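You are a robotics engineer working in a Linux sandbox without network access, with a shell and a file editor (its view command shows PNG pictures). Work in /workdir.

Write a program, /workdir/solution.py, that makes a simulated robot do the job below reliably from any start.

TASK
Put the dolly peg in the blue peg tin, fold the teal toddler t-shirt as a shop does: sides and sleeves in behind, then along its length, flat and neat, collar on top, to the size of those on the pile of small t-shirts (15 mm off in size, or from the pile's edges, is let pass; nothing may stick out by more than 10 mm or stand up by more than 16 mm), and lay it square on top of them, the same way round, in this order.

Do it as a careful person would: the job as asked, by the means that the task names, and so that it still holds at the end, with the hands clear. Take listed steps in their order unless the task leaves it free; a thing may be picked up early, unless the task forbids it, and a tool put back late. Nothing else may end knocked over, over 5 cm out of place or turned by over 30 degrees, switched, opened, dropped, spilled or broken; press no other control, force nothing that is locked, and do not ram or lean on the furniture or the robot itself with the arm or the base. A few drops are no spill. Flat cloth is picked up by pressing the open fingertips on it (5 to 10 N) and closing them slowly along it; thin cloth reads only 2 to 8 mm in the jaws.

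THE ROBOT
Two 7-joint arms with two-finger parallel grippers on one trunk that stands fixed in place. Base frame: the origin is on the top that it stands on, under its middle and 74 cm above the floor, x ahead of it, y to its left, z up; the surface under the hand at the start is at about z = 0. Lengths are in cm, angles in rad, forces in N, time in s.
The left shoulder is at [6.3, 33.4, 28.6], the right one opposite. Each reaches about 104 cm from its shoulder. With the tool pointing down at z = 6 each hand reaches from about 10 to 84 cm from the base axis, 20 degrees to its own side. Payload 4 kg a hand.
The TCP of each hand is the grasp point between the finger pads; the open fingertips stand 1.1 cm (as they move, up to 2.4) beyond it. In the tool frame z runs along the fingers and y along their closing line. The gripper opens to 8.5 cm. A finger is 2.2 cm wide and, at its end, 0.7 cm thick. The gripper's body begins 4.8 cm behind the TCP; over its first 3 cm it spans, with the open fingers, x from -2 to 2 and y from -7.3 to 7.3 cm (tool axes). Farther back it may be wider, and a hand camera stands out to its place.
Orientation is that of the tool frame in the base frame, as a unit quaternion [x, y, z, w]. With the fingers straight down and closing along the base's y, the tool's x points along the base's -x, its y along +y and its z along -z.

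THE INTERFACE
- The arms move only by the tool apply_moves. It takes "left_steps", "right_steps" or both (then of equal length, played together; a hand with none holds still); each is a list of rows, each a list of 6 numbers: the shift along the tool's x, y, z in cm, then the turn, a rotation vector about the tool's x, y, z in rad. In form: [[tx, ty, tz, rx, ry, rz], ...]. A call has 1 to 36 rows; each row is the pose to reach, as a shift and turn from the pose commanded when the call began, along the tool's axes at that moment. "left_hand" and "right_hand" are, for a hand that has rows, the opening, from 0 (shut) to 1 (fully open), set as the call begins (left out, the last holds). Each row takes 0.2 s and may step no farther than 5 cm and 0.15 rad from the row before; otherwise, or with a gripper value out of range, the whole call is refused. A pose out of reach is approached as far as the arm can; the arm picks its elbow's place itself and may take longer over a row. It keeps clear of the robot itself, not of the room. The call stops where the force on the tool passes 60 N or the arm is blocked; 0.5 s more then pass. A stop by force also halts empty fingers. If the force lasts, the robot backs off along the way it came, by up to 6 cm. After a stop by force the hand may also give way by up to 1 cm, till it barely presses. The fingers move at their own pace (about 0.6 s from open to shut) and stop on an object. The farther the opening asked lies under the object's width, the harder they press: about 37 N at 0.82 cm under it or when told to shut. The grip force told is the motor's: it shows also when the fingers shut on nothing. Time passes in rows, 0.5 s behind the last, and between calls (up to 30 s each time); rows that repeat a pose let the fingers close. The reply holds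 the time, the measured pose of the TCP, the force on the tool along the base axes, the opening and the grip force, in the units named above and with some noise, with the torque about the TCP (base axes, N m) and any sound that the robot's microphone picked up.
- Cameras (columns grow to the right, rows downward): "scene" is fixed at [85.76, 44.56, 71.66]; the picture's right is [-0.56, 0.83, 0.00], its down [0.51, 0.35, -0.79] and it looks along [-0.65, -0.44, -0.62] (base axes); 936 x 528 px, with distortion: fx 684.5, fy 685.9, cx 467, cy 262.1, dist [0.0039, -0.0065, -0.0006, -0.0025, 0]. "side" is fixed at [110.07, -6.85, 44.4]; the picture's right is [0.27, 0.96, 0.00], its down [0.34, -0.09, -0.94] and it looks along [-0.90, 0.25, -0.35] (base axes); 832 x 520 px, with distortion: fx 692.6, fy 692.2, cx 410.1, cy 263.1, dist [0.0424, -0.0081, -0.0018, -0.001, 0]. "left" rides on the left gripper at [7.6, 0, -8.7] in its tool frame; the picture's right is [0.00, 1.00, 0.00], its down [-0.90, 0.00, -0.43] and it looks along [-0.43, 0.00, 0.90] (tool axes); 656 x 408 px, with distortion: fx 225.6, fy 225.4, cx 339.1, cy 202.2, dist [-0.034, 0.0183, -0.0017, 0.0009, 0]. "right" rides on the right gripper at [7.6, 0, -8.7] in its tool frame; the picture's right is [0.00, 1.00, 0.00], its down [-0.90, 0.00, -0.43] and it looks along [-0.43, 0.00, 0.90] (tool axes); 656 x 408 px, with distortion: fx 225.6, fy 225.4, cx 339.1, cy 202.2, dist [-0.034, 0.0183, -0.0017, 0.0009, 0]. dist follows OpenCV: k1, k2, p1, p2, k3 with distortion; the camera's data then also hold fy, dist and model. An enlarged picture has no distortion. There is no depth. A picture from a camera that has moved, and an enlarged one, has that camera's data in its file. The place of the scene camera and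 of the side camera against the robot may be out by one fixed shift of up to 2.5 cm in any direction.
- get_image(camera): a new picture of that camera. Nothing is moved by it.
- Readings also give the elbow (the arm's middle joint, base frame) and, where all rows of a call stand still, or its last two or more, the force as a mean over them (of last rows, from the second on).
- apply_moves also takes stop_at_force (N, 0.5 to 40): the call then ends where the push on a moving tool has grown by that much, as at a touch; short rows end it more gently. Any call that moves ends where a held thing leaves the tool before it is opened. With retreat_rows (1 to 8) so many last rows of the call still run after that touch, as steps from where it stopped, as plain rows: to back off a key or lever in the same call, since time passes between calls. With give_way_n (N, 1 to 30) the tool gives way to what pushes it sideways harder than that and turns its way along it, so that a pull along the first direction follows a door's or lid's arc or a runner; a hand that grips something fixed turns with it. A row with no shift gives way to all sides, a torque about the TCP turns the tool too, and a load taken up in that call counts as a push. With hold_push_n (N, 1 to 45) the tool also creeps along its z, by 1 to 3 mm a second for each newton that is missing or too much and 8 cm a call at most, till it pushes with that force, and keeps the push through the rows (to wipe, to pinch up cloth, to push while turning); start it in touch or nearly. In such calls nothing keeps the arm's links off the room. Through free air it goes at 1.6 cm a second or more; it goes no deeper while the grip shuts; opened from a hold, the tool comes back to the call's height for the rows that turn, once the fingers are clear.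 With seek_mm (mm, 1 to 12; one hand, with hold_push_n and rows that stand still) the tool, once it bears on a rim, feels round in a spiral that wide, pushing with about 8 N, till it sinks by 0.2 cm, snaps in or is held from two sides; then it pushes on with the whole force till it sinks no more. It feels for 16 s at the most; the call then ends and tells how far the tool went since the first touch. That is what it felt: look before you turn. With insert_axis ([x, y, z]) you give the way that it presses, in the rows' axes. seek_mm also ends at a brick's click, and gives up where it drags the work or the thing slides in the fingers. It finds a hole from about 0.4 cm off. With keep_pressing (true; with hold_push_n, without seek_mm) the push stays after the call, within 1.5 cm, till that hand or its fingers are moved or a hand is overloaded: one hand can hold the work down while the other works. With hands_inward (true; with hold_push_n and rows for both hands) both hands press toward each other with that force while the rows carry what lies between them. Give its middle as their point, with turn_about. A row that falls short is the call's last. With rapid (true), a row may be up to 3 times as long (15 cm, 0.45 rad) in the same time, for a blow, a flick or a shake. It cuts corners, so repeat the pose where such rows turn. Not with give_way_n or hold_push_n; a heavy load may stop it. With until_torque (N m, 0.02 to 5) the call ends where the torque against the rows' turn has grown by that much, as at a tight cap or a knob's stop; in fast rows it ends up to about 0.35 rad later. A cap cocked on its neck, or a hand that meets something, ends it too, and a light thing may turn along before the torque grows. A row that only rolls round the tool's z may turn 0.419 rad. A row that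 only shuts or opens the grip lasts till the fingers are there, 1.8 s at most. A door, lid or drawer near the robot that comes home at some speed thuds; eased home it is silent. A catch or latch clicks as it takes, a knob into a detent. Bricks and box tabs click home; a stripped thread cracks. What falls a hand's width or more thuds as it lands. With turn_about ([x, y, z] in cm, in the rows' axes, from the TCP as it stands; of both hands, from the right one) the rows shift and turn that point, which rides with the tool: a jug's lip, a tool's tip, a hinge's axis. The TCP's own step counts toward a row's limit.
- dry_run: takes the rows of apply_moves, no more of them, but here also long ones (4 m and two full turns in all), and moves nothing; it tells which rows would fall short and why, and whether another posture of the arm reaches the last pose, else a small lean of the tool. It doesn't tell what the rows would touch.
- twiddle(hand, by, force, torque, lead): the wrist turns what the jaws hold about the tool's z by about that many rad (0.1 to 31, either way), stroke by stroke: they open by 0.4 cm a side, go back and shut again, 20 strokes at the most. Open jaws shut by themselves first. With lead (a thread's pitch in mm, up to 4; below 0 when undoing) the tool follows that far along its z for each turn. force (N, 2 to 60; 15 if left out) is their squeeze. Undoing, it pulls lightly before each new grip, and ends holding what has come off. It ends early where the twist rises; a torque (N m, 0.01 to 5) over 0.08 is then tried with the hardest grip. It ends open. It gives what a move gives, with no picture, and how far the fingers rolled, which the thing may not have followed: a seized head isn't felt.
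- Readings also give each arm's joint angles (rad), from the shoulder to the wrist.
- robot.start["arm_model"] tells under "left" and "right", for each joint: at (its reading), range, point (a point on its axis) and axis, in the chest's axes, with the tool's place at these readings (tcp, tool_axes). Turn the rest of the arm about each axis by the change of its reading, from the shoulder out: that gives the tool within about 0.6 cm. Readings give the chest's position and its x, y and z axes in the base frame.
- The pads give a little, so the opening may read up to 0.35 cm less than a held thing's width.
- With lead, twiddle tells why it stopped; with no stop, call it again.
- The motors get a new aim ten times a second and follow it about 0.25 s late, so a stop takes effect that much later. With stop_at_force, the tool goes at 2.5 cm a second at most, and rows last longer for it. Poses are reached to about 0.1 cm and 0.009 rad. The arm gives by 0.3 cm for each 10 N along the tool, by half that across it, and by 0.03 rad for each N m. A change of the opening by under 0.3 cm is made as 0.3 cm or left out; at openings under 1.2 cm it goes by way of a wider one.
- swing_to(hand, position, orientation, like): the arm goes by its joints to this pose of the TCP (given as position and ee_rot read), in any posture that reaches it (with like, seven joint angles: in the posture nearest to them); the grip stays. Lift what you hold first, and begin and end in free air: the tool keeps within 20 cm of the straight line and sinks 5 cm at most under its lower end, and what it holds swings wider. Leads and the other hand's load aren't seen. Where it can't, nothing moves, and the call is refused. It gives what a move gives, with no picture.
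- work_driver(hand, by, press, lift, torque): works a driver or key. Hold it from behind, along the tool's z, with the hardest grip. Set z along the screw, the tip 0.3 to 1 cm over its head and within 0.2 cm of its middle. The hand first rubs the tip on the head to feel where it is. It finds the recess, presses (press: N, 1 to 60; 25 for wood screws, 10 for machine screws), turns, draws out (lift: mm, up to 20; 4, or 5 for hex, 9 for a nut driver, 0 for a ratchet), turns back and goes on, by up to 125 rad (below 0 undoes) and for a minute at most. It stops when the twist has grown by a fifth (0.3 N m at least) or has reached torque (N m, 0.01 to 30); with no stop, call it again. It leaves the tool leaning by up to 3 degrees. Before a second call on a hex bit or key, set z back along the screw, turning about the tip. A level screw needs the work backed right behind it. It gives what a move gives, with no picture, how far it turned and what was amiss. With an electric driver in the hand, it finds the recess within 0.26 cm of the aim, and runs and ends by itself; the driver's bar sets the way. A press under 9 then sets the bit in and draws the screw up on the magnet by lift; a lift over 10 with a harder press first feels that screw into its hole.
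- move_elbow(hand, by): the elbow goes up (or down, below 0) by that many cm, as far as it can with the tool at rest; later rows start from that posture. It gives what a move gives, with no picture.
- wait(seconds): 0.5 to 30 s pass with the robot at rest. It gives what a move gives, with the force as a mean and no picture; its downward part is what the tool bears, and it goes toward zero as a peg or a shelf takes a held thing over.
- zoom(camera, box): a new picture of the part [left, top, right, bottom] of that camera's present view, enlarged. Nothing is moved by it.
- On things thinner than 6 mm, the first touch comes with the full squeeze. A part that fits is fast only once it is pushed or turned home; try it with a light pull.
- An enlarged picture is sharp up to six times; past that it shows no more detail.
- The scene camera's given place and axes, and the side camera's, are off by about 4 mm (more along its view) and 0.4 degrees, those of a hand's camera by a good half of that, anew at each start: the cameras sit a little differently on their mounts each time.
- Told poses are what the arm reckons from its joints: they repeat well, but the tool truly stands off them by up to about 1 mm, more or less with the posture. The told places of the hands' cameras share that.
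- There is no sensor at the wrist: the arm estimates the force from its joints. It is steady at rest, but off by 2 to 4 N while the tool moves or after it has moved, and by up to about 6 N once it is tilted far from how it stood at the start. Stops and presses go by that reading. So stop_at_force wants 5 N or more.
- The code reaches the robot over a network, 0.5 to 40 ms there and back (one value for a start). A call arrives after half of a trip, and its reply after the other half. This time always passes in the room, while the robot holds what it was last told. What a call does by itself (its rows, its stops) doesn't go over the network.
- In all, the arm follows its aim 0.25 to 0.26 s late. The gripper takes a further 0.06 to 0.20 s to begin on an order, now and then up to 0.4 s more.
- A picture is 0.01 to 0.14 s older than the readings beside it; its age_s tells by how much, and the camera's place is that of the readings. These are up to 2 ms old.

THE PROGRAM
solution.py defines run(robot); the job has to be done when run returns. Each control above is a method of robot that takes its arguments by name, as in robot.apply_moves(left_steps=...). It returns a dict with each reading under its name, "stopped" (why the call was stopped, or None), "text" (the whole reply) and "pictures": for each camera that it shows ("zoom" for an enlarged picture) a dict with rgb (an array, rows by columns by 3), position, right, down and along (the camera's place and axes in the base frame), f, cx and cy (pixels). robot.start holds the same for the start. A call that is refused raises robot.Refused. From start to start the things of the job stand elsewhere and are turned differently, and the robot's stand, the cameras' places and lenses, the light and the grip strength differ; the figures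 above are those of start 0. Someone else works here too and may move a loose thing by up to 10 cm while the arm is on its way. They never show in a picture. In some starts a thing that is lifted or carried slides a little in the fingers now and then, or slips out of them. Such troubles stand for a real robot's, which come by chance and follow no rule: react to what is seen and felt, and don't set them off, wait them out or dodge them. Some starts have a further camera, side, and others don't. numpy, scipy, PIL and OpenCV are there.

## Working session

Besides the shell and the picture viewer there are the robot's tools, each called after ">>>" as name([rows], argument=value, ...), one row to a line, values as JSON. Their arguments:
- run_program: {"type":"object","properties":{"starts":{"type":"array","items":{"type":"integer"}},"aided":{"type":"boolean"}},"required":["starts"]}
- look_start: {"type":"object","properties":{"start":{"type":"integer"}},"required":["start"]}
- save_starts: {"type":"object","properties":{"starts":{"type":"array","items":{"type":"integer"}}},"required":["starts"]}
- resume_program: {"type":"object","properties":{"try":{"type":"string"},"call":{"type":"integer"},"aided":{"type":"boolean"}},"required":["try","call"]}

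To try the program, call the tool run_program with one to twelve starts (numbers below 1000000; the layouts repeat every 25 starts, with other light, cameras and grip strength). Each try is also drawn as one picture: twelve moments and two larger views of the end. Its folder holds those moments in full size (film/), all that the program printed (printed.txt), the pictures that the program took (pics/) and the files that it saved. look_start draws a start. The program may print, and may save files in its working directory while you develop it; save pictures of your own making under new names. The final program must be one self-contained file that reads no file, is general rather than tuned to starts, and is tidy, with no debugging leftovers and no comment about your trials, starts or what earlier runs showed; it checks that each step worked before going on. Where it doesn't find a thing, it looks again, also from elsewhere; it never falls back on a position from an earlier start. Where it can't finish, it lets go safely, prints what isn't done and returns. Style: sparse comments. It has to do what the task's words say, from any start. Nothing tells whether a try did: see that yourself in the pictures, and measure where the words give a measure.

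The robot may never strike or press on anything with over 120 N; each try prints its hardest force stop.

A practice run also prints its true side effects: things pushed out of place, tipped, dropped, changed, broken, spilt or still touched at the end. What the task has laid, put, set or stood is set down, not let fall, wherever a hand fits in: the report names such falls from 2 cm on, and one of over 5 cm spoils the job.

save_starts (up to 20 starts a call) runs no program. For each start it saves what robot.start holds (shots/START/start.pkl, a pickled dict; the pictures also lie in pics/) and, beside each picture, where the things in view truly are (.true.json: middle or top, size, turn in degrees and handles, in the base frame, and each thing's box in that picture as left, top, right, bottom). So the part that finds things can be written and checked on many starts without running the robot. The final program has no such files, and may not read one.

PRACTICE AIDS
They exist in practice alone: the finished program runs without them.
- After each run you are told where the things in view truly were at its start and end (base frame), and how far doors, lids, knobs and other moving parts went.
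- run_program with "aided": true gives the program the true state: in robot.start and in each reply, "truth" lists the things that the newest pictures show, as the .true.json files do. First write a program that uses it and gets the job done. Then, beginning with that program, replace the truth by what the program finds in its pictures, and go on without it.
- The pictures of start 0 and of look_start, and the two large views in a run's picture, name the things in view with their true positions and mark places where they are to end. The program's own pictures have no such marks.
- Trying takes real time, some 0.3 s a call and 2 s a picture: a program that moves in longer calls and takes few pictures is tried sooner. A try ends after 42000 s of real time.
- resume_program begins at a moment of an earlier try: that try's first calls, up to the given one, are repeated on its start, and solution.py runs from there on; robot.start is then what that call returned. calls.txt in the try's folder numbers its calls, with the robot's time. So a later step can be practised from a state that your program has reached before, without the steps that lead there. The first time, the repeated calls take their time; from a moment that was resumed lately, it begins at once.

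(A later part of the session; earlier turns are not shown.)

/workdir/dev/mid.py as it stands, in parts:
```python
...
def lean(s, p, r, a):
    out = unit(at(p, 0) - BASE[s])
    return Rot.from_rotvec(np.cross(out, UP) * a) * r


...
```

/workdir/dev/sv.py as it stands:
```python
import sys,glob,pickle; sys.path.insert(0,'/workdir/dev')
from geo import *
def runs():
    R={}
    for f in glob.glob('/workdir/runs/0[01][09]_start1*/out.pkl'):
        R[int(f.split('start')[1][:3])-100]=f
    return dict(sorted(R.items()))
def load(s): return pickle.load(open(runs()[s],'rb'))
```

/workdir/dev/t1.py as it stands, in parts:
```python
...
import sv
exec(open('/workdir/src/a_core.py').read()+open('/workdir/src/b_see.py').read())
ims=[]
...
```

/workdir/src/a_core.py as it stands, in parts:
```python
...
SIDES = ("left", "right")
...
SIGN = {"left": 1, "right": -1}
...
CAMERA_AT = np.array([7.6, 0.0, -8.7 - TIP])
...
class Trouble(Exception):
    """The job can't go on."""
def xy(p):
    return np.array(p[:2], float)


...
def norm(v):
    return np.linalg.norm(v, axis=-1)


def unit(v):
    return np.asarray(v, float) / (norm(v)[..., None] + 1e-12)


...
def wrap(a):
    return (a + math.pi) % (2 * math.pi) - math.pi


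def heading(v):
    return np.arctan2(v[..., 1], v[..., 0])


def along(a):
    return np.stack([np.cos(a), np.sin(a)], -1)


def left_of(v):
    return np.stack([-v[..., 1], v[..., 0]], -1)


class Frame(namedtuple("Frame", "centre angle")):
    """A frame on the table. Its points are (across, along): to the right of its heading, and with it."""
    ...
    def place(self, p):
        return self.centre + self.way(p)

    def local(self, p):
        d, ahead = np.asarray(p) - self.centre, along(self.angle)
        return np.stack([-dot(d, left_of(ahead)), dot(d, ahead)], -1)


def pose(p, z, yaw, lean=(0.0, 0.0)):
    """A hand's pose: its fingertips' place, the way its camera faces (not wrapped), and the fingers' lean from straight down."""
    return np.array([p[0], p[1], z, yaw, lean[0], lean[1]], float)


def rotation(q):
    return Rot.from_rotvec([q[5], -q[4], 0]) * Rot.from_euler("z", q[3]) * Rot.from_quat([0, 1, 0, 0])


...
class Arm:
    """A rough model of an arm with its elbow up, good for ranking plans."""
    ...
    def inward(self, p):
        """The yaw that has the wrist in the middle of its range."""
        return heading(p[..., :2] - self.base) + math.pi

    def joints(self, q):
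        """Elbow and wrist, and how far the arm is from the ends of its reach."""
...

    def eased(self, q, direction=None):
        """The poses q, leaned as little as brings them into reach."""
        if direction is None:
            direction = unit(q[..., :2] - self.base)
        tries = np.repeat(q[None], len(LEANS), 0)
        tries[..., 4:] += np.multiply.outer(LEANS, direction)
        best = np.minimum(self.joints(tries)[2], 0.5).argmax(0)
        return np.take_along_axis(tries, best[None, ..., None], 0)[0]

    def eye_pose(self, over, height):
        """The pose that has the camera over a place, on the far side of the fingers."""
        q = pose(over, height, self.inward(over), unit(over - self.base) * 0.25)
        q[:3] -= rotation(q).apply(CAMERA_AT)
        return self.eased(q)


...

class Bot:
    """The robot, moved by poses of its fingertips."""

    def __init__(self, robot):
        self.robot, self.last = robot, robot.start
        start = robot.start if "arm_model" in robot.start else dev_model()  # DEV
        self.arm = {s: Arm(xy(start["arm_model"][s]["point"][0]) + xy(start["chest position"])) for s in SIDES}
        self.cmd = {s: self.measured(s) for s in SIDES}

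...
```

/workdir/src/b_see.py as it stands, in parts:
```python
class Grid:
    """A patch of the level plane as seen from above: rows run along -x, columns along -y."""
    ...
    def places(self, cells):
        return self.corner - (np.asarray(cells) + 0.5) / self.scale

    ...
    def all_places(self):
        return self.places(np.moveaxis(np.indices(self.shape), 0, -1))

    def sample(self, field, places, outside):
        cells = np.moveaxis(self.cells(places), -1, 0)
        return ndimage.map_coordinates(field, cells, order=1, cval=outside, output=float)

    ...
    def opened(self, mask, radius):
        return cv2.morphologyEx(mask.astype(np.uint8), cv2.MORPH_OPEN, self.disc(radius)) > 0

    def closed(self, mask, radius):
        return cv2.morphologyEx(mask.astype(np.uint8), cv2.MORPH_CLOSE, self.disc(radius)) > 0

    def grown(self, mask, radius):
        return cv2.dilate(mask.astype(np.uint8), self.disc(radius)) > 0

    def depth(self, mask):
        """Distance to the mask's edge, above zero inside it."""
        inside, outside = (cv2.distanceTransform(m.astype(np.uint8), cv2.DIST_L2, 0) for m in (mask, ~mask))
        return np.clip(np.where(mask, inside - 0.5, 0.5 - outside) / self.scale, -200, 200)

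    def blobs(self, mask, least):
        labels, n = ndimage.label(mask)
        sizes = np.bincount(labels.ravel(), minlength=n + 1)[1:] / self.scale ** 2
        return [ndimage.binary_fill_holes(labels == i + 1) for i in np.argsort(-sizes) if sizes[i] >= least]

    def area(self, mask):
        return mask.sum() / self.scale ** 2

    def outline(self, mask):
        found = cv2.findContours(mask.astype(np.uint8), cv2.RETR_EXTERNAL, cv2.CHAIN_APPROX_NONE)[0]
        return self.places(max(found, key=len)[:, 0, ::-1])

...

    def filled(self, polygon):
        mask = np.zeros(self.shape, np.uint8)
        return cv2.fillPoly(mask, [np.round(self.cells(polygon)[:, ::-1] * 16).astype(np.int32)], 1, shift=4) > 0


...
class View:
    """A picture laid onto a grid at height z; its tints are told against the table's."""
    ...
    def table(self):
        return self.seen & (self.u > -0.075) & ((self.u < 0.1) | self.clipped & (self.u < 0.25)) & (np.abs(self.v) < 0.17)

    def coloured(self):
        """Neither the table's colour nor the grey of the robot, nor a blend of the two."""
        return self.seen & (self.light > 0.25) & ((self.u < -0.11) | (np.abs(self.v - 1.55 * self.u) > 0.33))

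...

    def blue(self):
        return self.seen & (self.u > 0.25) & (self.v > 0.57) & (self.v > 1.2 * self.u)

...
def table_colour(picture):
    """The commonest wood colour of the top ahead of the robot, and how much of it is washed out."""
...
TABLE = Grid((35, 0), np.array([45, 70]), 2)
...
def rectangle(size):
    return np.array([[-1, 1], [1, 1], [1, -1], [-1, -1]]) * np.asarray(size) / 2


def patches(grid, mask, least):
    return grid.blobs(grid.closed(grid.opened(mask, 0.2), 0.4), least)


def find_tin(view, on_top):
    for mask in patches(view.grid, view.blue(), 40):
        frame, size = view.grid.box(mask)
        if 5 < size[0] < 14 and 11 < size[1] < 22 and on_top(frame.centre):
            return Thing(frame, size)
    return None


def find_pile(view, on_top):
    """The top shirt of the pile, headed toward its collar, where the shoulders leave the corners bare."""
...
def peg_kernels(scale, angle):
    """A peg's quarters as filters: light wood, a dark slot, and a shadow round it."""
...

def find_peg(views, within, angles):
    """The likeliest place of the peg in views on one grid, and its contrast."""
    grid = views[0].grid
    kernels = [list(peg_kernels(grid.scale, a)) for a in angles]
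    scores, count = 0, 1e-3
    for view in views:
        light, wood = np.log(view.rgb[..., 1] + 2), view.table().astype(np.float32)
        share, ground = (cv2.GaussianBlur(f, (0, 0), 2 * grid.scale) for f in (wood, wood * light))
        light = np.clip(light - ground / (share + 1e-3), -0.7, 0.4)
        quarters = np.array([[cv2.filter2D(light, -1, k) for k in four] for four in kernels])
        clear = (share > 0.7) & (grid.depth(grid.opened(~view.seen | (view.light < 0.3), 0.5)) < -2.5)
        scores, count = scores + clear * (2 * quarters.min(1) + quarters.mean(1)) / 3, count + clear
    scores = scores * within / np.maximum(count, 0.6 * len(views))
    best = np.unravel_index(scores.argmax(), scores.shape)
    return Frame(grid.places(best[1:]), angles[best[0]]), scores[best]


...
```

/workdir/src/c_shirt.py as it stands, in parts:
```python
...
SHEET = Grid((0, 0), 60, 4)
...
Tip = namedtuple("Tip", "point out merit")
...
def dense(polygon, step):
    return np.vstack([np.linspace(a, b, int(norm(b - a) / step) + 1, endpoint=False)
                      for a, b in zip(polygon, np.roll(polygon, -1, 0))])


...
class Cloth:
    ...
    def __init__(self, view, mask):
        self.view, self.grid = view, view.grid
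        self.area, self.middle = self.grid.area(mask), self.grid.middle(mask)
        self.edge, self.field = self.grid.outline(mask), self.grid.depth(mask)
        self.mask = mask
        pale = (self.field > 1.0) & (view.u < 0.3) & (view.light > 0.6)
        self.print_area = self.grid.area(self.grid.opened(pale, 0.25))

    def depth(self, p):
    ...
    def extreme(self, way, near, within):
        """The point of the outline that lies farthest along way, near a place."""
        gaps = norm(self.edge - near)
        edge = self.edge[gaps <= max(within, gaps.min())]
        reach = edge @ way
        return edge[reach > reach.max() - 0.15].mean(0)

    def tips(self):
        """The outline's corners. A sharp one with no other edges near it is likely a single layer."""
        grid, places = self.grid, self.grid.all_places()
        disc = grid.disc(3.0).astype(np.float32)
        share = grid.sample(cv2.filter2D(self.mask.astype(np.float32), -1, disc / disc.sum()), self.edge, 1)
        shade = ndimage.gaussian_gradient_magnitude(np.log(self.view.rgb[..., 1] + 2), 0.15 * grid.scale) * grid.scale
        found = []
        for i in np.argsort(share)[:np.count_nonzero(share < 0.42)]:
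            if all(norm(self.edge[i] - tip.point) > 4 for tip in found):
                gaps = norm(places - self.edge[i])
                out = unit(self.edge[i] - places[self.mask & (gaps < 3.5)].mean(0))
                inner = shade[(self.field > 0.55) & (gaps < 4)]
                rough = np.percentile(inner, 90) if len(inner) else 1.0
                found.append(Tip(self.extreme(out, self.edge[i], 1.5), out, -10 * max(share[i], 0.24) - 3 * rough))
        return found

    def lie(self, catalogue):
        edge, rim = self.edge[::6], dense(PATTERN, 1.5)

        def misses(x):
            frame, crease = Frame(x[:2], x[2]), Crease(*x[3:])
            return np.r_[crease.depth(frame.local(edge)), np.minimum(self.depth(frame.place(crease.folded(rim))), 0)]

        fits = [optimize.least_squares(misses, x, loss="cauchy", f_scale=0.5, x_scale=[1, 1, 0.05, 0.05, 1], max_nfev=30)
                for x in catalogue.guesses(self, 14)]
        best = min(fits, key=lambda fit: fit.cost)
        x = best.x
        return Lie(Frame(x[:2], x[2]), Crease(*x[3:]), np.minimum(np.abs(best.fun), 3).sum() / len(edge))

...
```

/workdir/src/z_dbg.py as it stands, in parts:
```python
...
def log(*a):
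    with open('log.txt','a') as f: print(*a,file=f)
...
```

View /workdir/v/s.jpg

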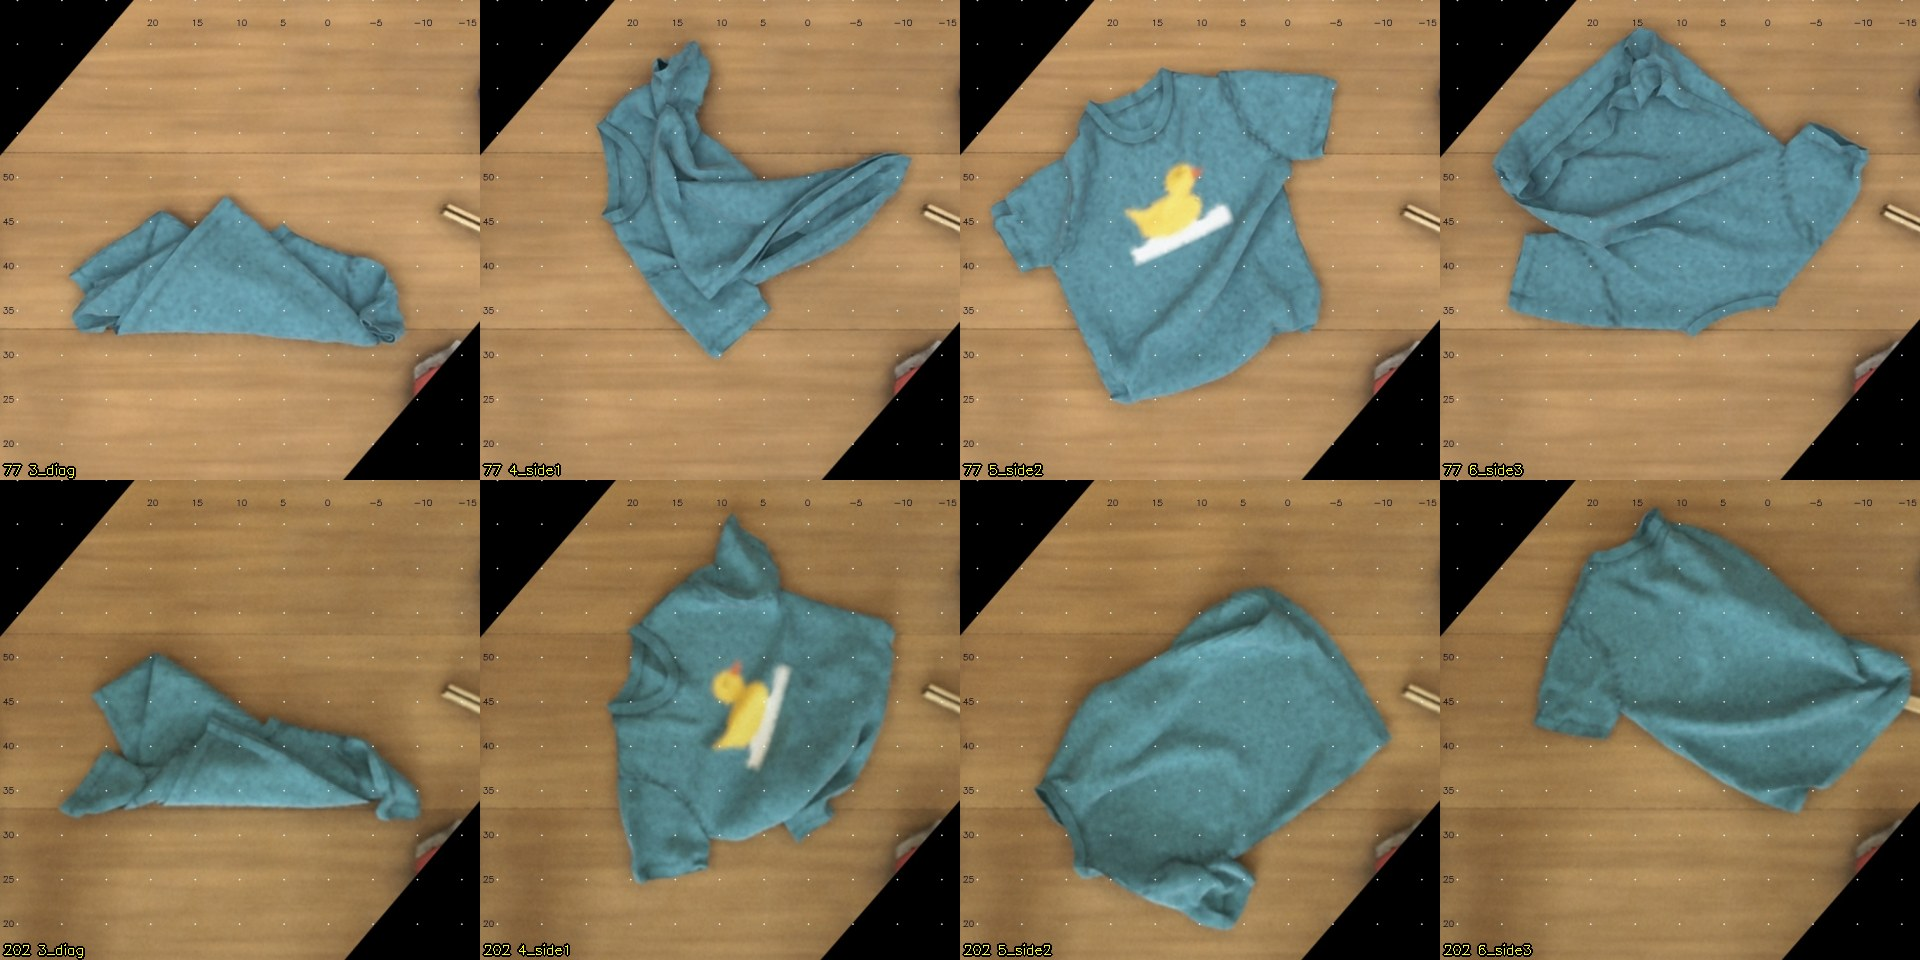

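```bash
cd /workdir; python3 - <<'EOF'
s=open('src/b_see.py').read()
a=s.index('def find_peg'); 
s=s[:a]+'''def find_peg(view, within):
    """The likeliest place of the peg, and its contrast."""
    grid, angles = view.grid, np.arange(48) * math.pi / 24
    light, wood = np.log(view.rgb[..., 1] + 2), view.table().astype(np.float32)
    share, ground = (cv2.GaussianBlur(f, (0, 0), 2 * grid.scale) for f in (wood, wood * light))
    light = np.clip(light - ground / (share + 1e-3), -0.7, 0.4)
    quarters = np.array([[cv2.filter2D(light, -1, k) for k in peg_kernels(grid.scale, a)] for a in angles])
    hidden = grid.opened(~view.seen | (view.light < 0.3), 0.5)
    scores = (2 * quarters.min(1) + quarters.mean(1)) / 3 * (within & (share > 0.7) & (grid.depth(hidden) < -2.5))
    best = np.unravel_index(scores.argmax(), scores.shape)
    return Frame(grid.places(best[1:]), angles[best[0]]), scores[best]


def find_shirt(view):
    """The teal patch, with its print."""
    grid = view.grid
    for teal in patches(grid, view.teal(), 60):
        return patches(grid, teal | grid.hull(teal) & view.printed(), 0)[0]
    return None


class Room:
    """What is known of the top: where it ends, what stands on it, and how much room there is at each place."""

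    LOW, TALL = 4.3, 16.0

    def __init__(self, posts):
        self.to_posts = np.min([norm(TABLE.all_places() - p) for p in posts], 0) - 5.5
        self.inside = self.to_low = self.to_others = np.full(TABLE.shape, 99.0)
        self.tin = self.pile = None

    def learn(self, views):
        shirt = np.any([mask for mask in map(find_shirt, views) if mask is not None] + [self.inside > 999], 0)
        taken = np.any([TABLE.opened(v.coloured(), 0.5) for v in views], 0) & ~TABLE.grown(shirt, 1.5)
        bare = TABLE.closed(np.any([v.table() for v in views], 0) & ~taken | shirt, 0.5)
        parts = TABLE.blobs(TABLE.opened(bare, 1.5), 500)
        if not parts:
            raise Trouble("the table top is not made out")
        top = TABLE.hull(parts[0])
        self.inside = TABLE.depth(top)
        for view in views:
            self.follow(view)
        self.to_others = -TABLE.depth(TABLE.opened(top & ~bare & (self.to_posts > 8) & (self.to_low > 4), 1.0))

    def on_top(self, p):
        return TABLE.sample(self.inside, [p], -99)[0] > -2

    def follow(self, view):
        """Keeps track of the tin and the pile, which may be moved."""
        self.tin = find_tin(view, self.on_top) or self.tin
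        self.pile = find_pile(view, self.on_top) or self.pile
        low = np.zeros(TABLE.shape, bool)
        for thing in filter(None, (self.tin, self.pile)):
            low |= TABLE.filled(thing.frame.place(rectangle(thing.size + 0.6)))
        self.to_low = -TABLE.depth(low)

    def space(self):
        return np.min([self.inside, self.to_posts, self.to_low, self.to_others - 2], 0)

    def headroom(self, points):
        low, others = (TABLE.sample(field, points[..., :2], 99) for field in (self.to_low, self.to_others))
        z = points[..., 2]
        return np.min([z + 0.5, np.maximum(z - self.LOW, low - 1), np.maximum(z - self.TALL, others)], 0)
'''
s=s.replace('''    def filled(self, polygon):''','''    def hull(self, mask):
        return self.filled(cv2.convexHull(self.outline(mask).astype(np.float32))[:, 0])

    def filled(self, polygon):''')
s=s.replace('''    def blue(self):''','''    def printed(self):
        """White or yellow, as the print on the shirt's front."""
        return self.seen & (self.light > 0.9) & (self.u > -0.05) & (self.u < 0.4) & ((self.u > 0.12) | (self.v < -0.15))

    def blue(self):''')
open('src/b_see.py','w').write(s)

s=open('src/a_core.py').read()
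s=s.replace('''    return np.array([p[0], p[1], z, yaw, lean[0], lean[1]], float)''','''    p, lean = np.asarray(p, float), np.asarray(lean, float)
    return np.stack(np.broadcast_arrays(p[..., 0], p[..., 1], z, yaw, lean[..., 0], lean[..., 1]), -1)''')
a=s.index('    def eased'); b=s.index('class Bot')
s=s[:a]+'''    def eye_pose(self, over, distance=58):
        """The pose that has the camera look at a place from as nearly above as it can, past the fingers."""
        out, tries = unit(over - self.base), []
        for tilt in sorted(np.arange(-10, 17) * 0.05, key=abs):
            q = pose(over - out * distance * math.sin(tilt), distance * math.cos(tilt), self.inward(over), out * (tilt + 0.17))
            q[:3] -= rotation(q).apply(CAMERA_AT)
            tries.append(q)
        return max(tries, key=lambda q: min(self.joints(q)[2], 1.5))


'''+s[b:]
open('src/a_core.py','w').write(s)
EOF
cat > /tmp/t6.py <<'EOF'
import sys,time,glob,pickle; sys.path.insert(0,'/workdir/dev')
import sv
exec(open('/workdir/src/a_core.py').read()+open('/workdir/src/b_see.py').read())
for f in ('/workdir/runs/011_start77/v5_side2.pkl','/workdir/runs/011_start202/v4_side1.pkl'):
    o=pickle.load(open(f,'rb')); v=View(o['zoom'],Grid(o['c'],30,8),0.4,o['col']); m=find_shirt(v); inner=v.grid.depth(m)>1
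    p=inner&~v.teal(); p=v.grid.opened(p,0.3)
    y=p&(v.v<0); w=p&(v.v>0.3)
    for k,mm in (('yellow',y),('white',w),('teal',inner&v.teal()),('table',v.table())): print(k,v.grid.area(mm),[np.percentile(a[mm],[5,50,95]).round(2) for a in (v.u,v.v,v.light)])
    print(v.grid.area(v.printed()&inner))
for l in sv.runs():
    o=sv.load(l); t=o['truth5']['blue peg tin']; r=[]
    for k in ('tin1','tin2'):
        col=table_colour(o['both'])[0]; v=View(o[k],Grid(t['centre'],14,8),3.3,col); N=find_tin(v,lambda p:True)
        if N:
            inner=v.grid.filled(N.frame.place(rectangle(N.size-2.5)))
            r+=[round(float(norm(N.frame.centre-xy(t['centre']))),1),N.size.round(1),v.grid.area(inner&v.table()),v.grid.area(v.grid.opened(inner&(v.v<0.25)&(v.light>0.4),0.15))]
        else: r+=[None]
    print(l,r)
A=Arm(np.array([6.,33]))
for p in ((20,10),(15,20),(30,0),(45,0),(50,-20),(60,-30),(25,-40)):
    q=A.eye_pose(np.array(p,float)); print(p,q.round(2),A.joints(q)[2].round(1))
EOF
python3 /tmp/t6.py
```

```text
yellow 32.609375 [array([0.09, 0.15, 0.18]), array([-0.36, -0.26, -0.05]), array([1.23, 1.43, 1.48])]
white 21.828125 [array([0.24, 0.25, 0.35]), array([0.34, 0.37, 0.39]), array([1.19, 1.55, 1.58])]
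teal 762.28125 [array([0.59, 0.64, 0.66]), array([0.44, 0.45, 0.46]), array([0.75, 0.92, 0.99])]
table 2030.640625 [array([-0.02, -0.  ,  0.01]), array([-0.03, -0.  ,  0.02]), array([0.76, 0.91, 0.99])]
65.234375
yellow 32.25 [array([0.03, 0.12, 0.17]), array([-0.53, -0.28, -0.06]), array([1.22, 1.62, 1.78])]
white 19.90625 [array([0.21, 0.25, 0.36]), array([0.33, 0.37, 0.41]), array([1.09, 1.66, 1.85])]
teal 644.828125 [array([0.58, 0.64, 0.67]), array([0.42, 0.46, 0.48]), array([0.81, 1.03, 1.19])]
table 2133.515625 [array([-0.05, -0.02,  0.02]), array([-0.07, -0.02,  0.04]), array([0.79, 0.98, 1.12])]
62.015625
0 [0.8, array([ 8.1, 14.2]), np.float64(18.390625), np.float64(20.21875), 0.3, array([ 8.1, 15.1]), np.float64(7.625), np.float64(10.1875)]
1 [0.6, array([ 7.9, 14.2]), np.float64(16.4375), np.float64(18.046875), 0.4, array([ 7.9, 14.7]), np.float64(5.671875), np.float64(9.625)]
2 [0.3, array([ 8.1, 14.4]), np.float64(10.546875), np.float64(13.984375), 0.2, array([ 8.1, 15.1]), np.float64(8.140625), np.float64(10.375)]
3 [0.1, array([ 8.1, 14.9]), np.float64(18.921875), np.float64(20.28125), 0.2, array([ 8.1, 15.2]), np.float64(7.59375), np.float64(10.5)]
4 [0.1, array([ 7.9, 14.4]), np.float64(17.390625), np.float64(18.421875), 0.2, array([ 7.9, 14.8]), np.float64(7.953125), np.float64(10.015625)]
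5 [0.3, array([ 7.9, 14.1]), np.float64(15.21875), np.float64(17.609375), 0.1, array([ 7.9, 14.8]), np.float64(6.296875), np.float64(9.71875)]
6 [0.8, array([ 7.8, 13.5]), np.float64(14.203125), np.float64(16.140625), 0.4, array([ 7.7, 14.5]), np.float64(4.015625), np.float64(10.28125)]
7 [0.5, array([ 7.9, 13.8]), np.float64(14.40625), np.float64(17.046875), 0.2, array([ 7.9, 14.8]), np.float64(7.546875), np.float64(10.015625)]
8 [0.6, array([ 8. , 14.2]), np.float64(17.0625), np.float64(18.765625), 0.2, array([ 8. , 14.9]), np.float64(9.78125), np.float64(11.6875)]
9 [0.4, array([ 7.9, 14. ]), np.float64(7.875), np.float64(13.203125), 0.0, array([ 7.9, 14.8]), np.float64(5.859375), np.float64(9.875)]
10 [0.5, array([ 7.9, 14.4]), np.float64(9.484375), np.float64(13.703125), 0.4, array([ 7.9, 14.8]), np.float64(5.375), np.float64(9.890625)]
11 [0.1, array([ 8.1, 15.2]), np.float64(0.0), np.float64(0.0), 0.2, array([ 8.1, 15.2]), np.float64(0.0), np.float64(0.0)]
12 [0.2, array([ 8. , 14.4]), np.float64(16.515625), np.float64(19.34375), 0.4, array([ 8. , 15.1]), np.float64(7.625), np.float64(10.234375)]
13 [0.4, array([ 7.9, 14. ]), np.float64(16.375), np.float64(17.375), 0.1, array([ 7.9, 14.8]), np.float64(8.78125), np.float64(10.640625)]
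14 [0.5, array([ 8.1, 14.6]), np.float64(20.125), np.float64(21.390625), 0.2, array([ 8.1, 15.2]), np.float64(7.484375), np.float64(10.046875)]
15 [0.5, array([ 7.9, 14. ]), np.float64(9.953125), np.float64(13.921875), 0.1, array([ 7.9, 14.9]), np.float64(7.8125), np.float64(10.59375)]
16 [0.2, array([ 8.2, 14.8]), np.float64(11.765625), np.float64(15.90625), 0.1, array([ 8.1, 15.3]), np.float64(8.96875), np.float64(10.90625)]
17 [0.8, array([ 7.9, 13.7]), np.float64(15.375), np.float64(17.171875), 0.2, array([ 7.9, 14.8]), np.float64(5.8125), np.float64(9.578125)]
19 [0.4, array([ 8., 14.]), np.float64(15.859375), np.float64(17.046875), 0.1, array([ 7.9, 14.9]), np.float64(7.453125), np.float64(9.953125)]
20 [0.3, array([ 7.9, 14.5]), np.float64(17.140625), np.float64(19.6875), 0.1, array([ 7.9, 14.9]), np.float64(7.796875), np.float64(10.140625)]
21 [0.8, array([ 8.2, 14.2]), np.float64(11.703125), np.float64(15.328125), 0.4, array([ 8.2, 15.2]), np.float64(7.75), np.float64(10.78125)]
22 [0.4, array([ 8. , 14.4]), np.float64(15.796875), np.float64(18.796875), 0.4, array([ 8., 15.]), np.float64(4.84375), np.float64(9.765625)]
23 [0.7, array([ 8. , 14.2]), np.float64(11.171875), np.float64(14.234375), 0.3, array([ 8. , 14.9]), np.float64(6.5), np.float64(10.234375)]
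24 [0.6, array([ 7.9, 13.6]), np.float64(9.40625), np.float64(13.09375), 0.1, array([ 7.9, 14.7]), np.float64(8.796875), np.float64(10.296875)]
(20, 10) [17.08 14.79 45.77  2.12  0.09 -0.15] 1.7
(15, 20) [ 1.573e+01  1.894e+01  4.610e+01  2.180e+00  1.000e-02 -2.000e-02] 0.5
(30, 0) [26.7   4.54 45.77  2.2   0.1  -0.14] 7.8
(45, 0) [40.72  3.63 45.77  2.44  0.13 -0.11] 6.5
(50, -20) [ 42.09 -10.47  44.42   2.26   0.2   -0.25] 4.4
(60, -30) [ 47.71 -15.66  42.07   2.28   0.31  -0.36] 5.2
(25, -40) [ 21.32 -25.88  43.75   1.83   0.09  -0.36] 3.3
```

```bash
cd /workdir; cat > src/d_plan.py <<'EOF'


Hold = namedtuple("Hold", "points yaws")
Route = namedtuple("Route", "poses hands index cost")
PRESS_Z, DRAG = 0.05, 6.0
ARCH, PITCH = 0.6, 0.5


def path(keys):
    """Keys of poses [..., hold, 6] as paths [..., hold, key, 6]."""
    return np.stack(np.broadcast_arrays(*keys), -2)


def pinching(hold):
    return [pose(hold.points, PRESS_Z, hold.yaws)]


def lifting(hold, starts, way, depth, floor=0.0):
    """Keys that lift the cloth till it hangs free and bring the held points over the starts."""
    middles = [p.mean(-2, keepdims=True) for p in (hold.points, starts)]
    before, after = hold.points - middles[0], starts - middles[1]
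    if starts.shape[-2] == 2:
        turn = wrap(heading(after) - heading(before))[..., :1]
    else:
        turn = wrap(heading(way) - hold.yaws)
    keys = pinching(hold)
    for t, spread, z in ((0, 0.3, 0.4 * depth), (0, 1, depth + 4), (0.25, 1, depth + 7), (0.5, 1, depth + 7 + floor),
                         (0.75, 1, depth + 7 + floor), (1, 1, depth + 3 + floor)):
        reach = norm(before) + (norm(after) - norm(before)) * spread
        place = middles[0] + (middles[1] - middles[0]) * t + along(heading(before) + turn * t) * reach[..., None]
        keys.append(pose(place, z, hold.yaws + turn * t))
    return keys


def laying(hold, ends, way, depth, end_z=0.5):
    """Keys that lift the cloth and lay it down along way, drawing it straight."""
    keys = lifting(hold, ends - way * (depth + DRAG), way, depth)
    low = pose(ends - way * 4, max(3.0, end_z), keys[-1][..., 3])
    return keys + [keys[-1] + (low - keys[-1]) * t for t in (1 / 3, 2 / 3, 1)] + [pose(ends, end_z, low[..., 3])]


def folding(keys, ends, end_z):
    """The keys, and more that take the held points over in an arch to the ends."""
    start = keys[-1]
    shift = ends - start[..., :2]
    end = pose(ends, end_z, start[..., 3], -unit(shift) * PITCH)
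    rise = pose((0, 0), 0.8 + ARCH * norm(shift) / 2, 0)
    return keys + [start + (end - start) * (1 - math.cos(a)) / 2 + rise * math.sin(a) for a in np.arange(1, 7) * math.pi / 6]


def gaps(balls, radii, others, other_radii):
    """How far each ball is from the nearest of the others."""
    return (norm(balls[..., None, :] - others[..., None, :, :]) - other_radii).min(-1) - radii


class Planner:
    """Finds routes that keep the arms in reach and clear of everything. A route's poses run by key and hand."""

    BODY = np.array([(0, 0, 3)] + [(-0.7 - 0.37 * (z - 10), 0, z) for z in range(10, 71, 6)])
    BODY_RADII = np.array([7.0] + [5.3] * 11)
    HOME = np.array([38.0, 0.0])
    # How far a pose may be bent: in place, height, yaw, and lean with and across the yaw.
    PINCH_GIVE = (0, 0, 0, 0.1, 0.2, 0.02)
    LAY_GIVE = (0, 0, 0, 0.2, 0.3, 0.3)
    HANG_GIVE = (0, 0, 0, 0.35, 0.45, 0.45)
    FREE_GIVE = (6, 6, 6, 0.35, 0.35, 0.35)

    def __init__(self, arms, room):
        self.arms, self.room = [arms[s] for s in SIDES], room
        parks = [np.array([36.0, 50.0 * SIGN[s]]) for s in SIDES]
        self.parked = np.array([pose(p, 32, arm.inward(p)) for p, arm in zip(parks, self.arms)])

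    def faults(self, poses):
        """By how much the pairs of poses miss each of their limits."""
        radii, hand = Arm.RADII, Arm.HAND_BALLS
        balls = [arm.balls(poses[..., i, :]) for i, arm in enumerate(self.arms)]
        spare = []
        for i, (arm, own) in enumerate(zip(self.arms, balls)):
            q = poses[..., i, :]
            spare += [gaps(own[..., 5:, :], radii[5:], balls[1 - i], radii) - 1,
                      gaps(own[..., 7:, :], radii[7:], self.BODY, self.BODY_RADII) - 1.5,
                      gaps(own[..., hand, :], radii[hand], own[..., :6, :], radii[:6]) - 3.5,
                      self.room.headroom(own[..., hand, :]) - radii[hand],
                      np.stack([2 * arm.joints(q)[2] - 1, (2.8 - np.abs(arm.twist(q))) * 20], -1)]
        return np.maximum(0, -np.concatenate(spare, -1))

    def choices(self, paths):
        """Each way to give the paths [..., hold, key, 6] to the hands; a hand without one is parked."""
        count = paths.shape[-3]
        for hands in itertools.permutations(range(2), count):
            for flips in itertools.product((0, math.pi), repeat=count):
                poses = np.tile(self.parked, paths.shape[:-3] + paths.shape[-2:-1] + (1, 1))
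                for q, hand, flip in zip(np.moveaxis(paths, -3, 0), hands, flips):
                    twist = self.arms[hand].twist(q) - flip
                    turns = np.round((twist.max(-1) + twist.min(-1)) / (4 * math.pi))[..., None]
                    poses[..., hand, :] = q + pose((0, 0), 0, flip + 2 * math.pi * turns)
                yield hands, poses

    def strain(self, poses):
        """A quick guess at the cost of routes before they are bent."""
        height = poses[..., 2].min(-1)
        return (self.faults(poses).sum(-1) * np.select([height <= PRESS_Z, height < 8], [0.3, 0.06], 0.02)).sum(-1)

    def least_strain(self, keys):
        return np.min([self.strain(poses) for _, poses in self.choices(path(keys))], 0)

    def bend(self, poses, give):
        """The poses, bent within their give till they are safe, and the cost of that; None if they can't be."""
        ahead, nudges = along(poses[..., 3]), 1e-3 * np.eye(13, 12, -1).reshape(13, 1, 2, 6)

        def bent(u):
            d = u * give
            return poses + np.concatenate([d[..., :4], d[..., 4:5] * ahead + d[..., 5:] * left_of(ahead)], -1)

        def cost(x):
            u = x.reshape(poses.shape)
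            faults = (self.faults(bent(u + nudges)) ** 2).sum(-1)
            steps = np.diff(u, axis=0, prepend=u[:1], append=u[-1:])
            slope = ((faults[1:] - faults[0]) * 1e3).T.reshape(u.shape) + 0.2 * u - 0.4 * np.diff(steps, axis=0)
            return faults[0].sum() + 0.1 * (u ** 2).sum() + 0.2 * (steps ** 2).sum(), slope.ravel()

        fit = optimize.minimize(cost, np.zeros(poses.size), jac=True, method="L-BFGS-B",
                                bounds=[(-3, 3)] * poses.size, options={"maxiter": 70, "ftol": 1e-4})
        result = bent(fit.x.reshape(poses.shape))
        return (result, fit.fun) if self.faults(result).max() < 1.0 else None

    def routes(self, paths, costs=0.0, tries=24):
        """Safe routes along one of the paths [choice, hold, key, 6], the cheapest first."""
        paths = paths.reshape((-1,) + paths.shape[-3:])
        costs = np.broadcast_to(costs, len(paths))
        ranked = []
        for hands, poses in self.choices(paths):
            guess = costs + self.strain(poses)
            # Each later pick of a kind counts for less, so that other kinds get their turn.
            ranked += [(guess[i] + 0.5 * n, hands, i, poses[i]) for n, i in enumerate(np.argsort(guess)[:tries])]
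        ranked.sort(key=lambda entry: entry[0])
        for start in range(0, tries, 6):
            found = []
            for _, hands, i, poses in ranked[start:start + 6]:
                give = np.where(poses[..., 2:3] < 8, self.LAY_GIVE, self.HANG_GIVE)
                give[0] = self.PINCH_GIVE
                give[:, [h for h in range(2) if h not in hands]] = 0
                safe = self.bend(poses, give)
                if safe:
                    found.append(Route(safe[0], hands, i, costs[i] + safe[1]))
            yield from sorted(found, key=lambda route: route.cost)

    def flight(self, start, goal):
        """A route through the air that goes round each arm's own base."""
        t = np.linspace(0, 1, 9)[:, None]
        bases = np.array([arm.base for arm in self.arms])
        out, back = start[:, :2] - bases, goal[:, :2] - bases
        poses = start + (goal - start) * t[..., None]
        radius = norm(out) + (norm(back) - norm(out)) * t
        poses[..., :2] = bases + along(heading(out) + (heading(back) - heading(out)) * t) * radius[..., None]
        poses[1:-1, :, 2] = np.maximum(poses[1:-1, :, 2], 12)
        safe = self.bend(poses[1:-1], np.array(self.FREE_GIVE))
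        return np.concatenate([safe[0], [goal]]) if safe else None

    def placements(self, outlines, count=8):
        """Frames that put the weighted outlines on free table, the best few for each heading, and their costs."""
        lattice = Grid((0, 0), 60, 0.3).all_places().reshape(-1, 2)
        parts = [np.vstack([dense(o, 2.5), lattice[SHEET.sample(SHEET.filled(o), lattice, 0) > 0.5]]) for o, _ in outlines]
        points = np.vstack(parts)
        weights = np.concatenate([np.full(len(part), weight) for part, (_, weight) in zip(parts, outlines)])
        centres, space = Grid(self.HOME, np.array([34, 46]), 0.5).all_places().reshape(-1, 1, 2), self.room.space()
        found = []
        for angle in np.arange(24) * math.pi / 12:
            places = Frame(centres, angle).place(points)
            cost = 0.1 * np.clip(1.5 - TABLE.sample(space, places, -20), 0, 9) ** 2 @ weights
            cost += (norm(np.average(places, 1, weights) - self.HOME) / 20) ** 2
            found += [(centres[i], [angle], cost[i]) for i in np.argsort(cost)[:count]]
        found.sort(key=lambda entry: entry[2])
        centres, angles, costs = map(np.array, zip(*[entry for entry in found if entry[2] < found[0][2] + 25]))
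        return Frame(centres, angles), costs
EOF
python3 - <<'EOF'
s=open('/workdir/src/c_shirt.py').read()
s=s.replace('''        pale = (self.field > 1.0) & (view.u < 0.3) & (view.light > 0.6)
        self.print_area = self.grid.area(self.grid.opened(pale, 0.25))
''','''        self.print_area = self.grid.area(self.grid.opened(view.printed() & (self.field > 0.5), 0.25))
''')
a=s.index('    def tips(self)'); b=s.index('    def lie(self')
s=s[:a]+'''    def rim(self, frame, across, end):
        """Where the outline ends along a frame, at its head (1) or foot (-1), that far across it."""
        x, y = frame.local(self.edge).T
        near = np.abs(x - across) <= max(0.8, np.abs(x - across).min())
        return frame.place([across, end * np.percentile(end * y[near], 80)])

    def tip(self, way, near, within):
        """A corner of the outline. A sharp one with no other edges near it is likely a single layer."""
        point = self.extreme(way, near, within)
        gaps = norm(self.places - point)
        out = unit(point - self.places[self.mask & (gaps < 3.5)].mean(0))
        inner = self.shade[(self.field > 0.55) & (gaps < 4)]
        rough = np.percentile(inner, 90) if len(inner) else 1.0
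        return Tip(point, out, -10 * max(self.mask[gaps < 3].mean(), 0.24) - 3 * rough)

    def tips(self):
        disc = self.grid.disc(3.0).astype(np.float32)
        share = self.grid.sample(cv2.filter2D(self.mask.astype(np.float32), -1, disc / disc.sum()), self.edge, 1)
        found = []
        for p in self.edge[np.argsort(share)[:np.count_nonzero(share < 0.42)]]:
            if all(norm(p - tip.point) > 4 for tip in found):
                found.append(self.tip(unit(p - self.places[self.mask & (norm(self.places - p) < 3.5)].mean(0)), p, 1.5))
        return found

'''+s[b:]
s=s.replace('''        self.view, self.grid = view, view.grid
''','''        self.view = view  # DEV
        self.grid, self.mask, self.places = view.grid, mask, view.grid.all_places()
''').replace('''        self.mask = mask
''','''        self.shade = ndimage.gaussian_gradient_magnitude(np.log(view.rgb[..., 1] + 2), 0.15 * self.grid.scale) * self.grid.scale
''')
open('/workdir/src/c_shirt.py','w').write(s)
EOF
```

```text
(no output)
```

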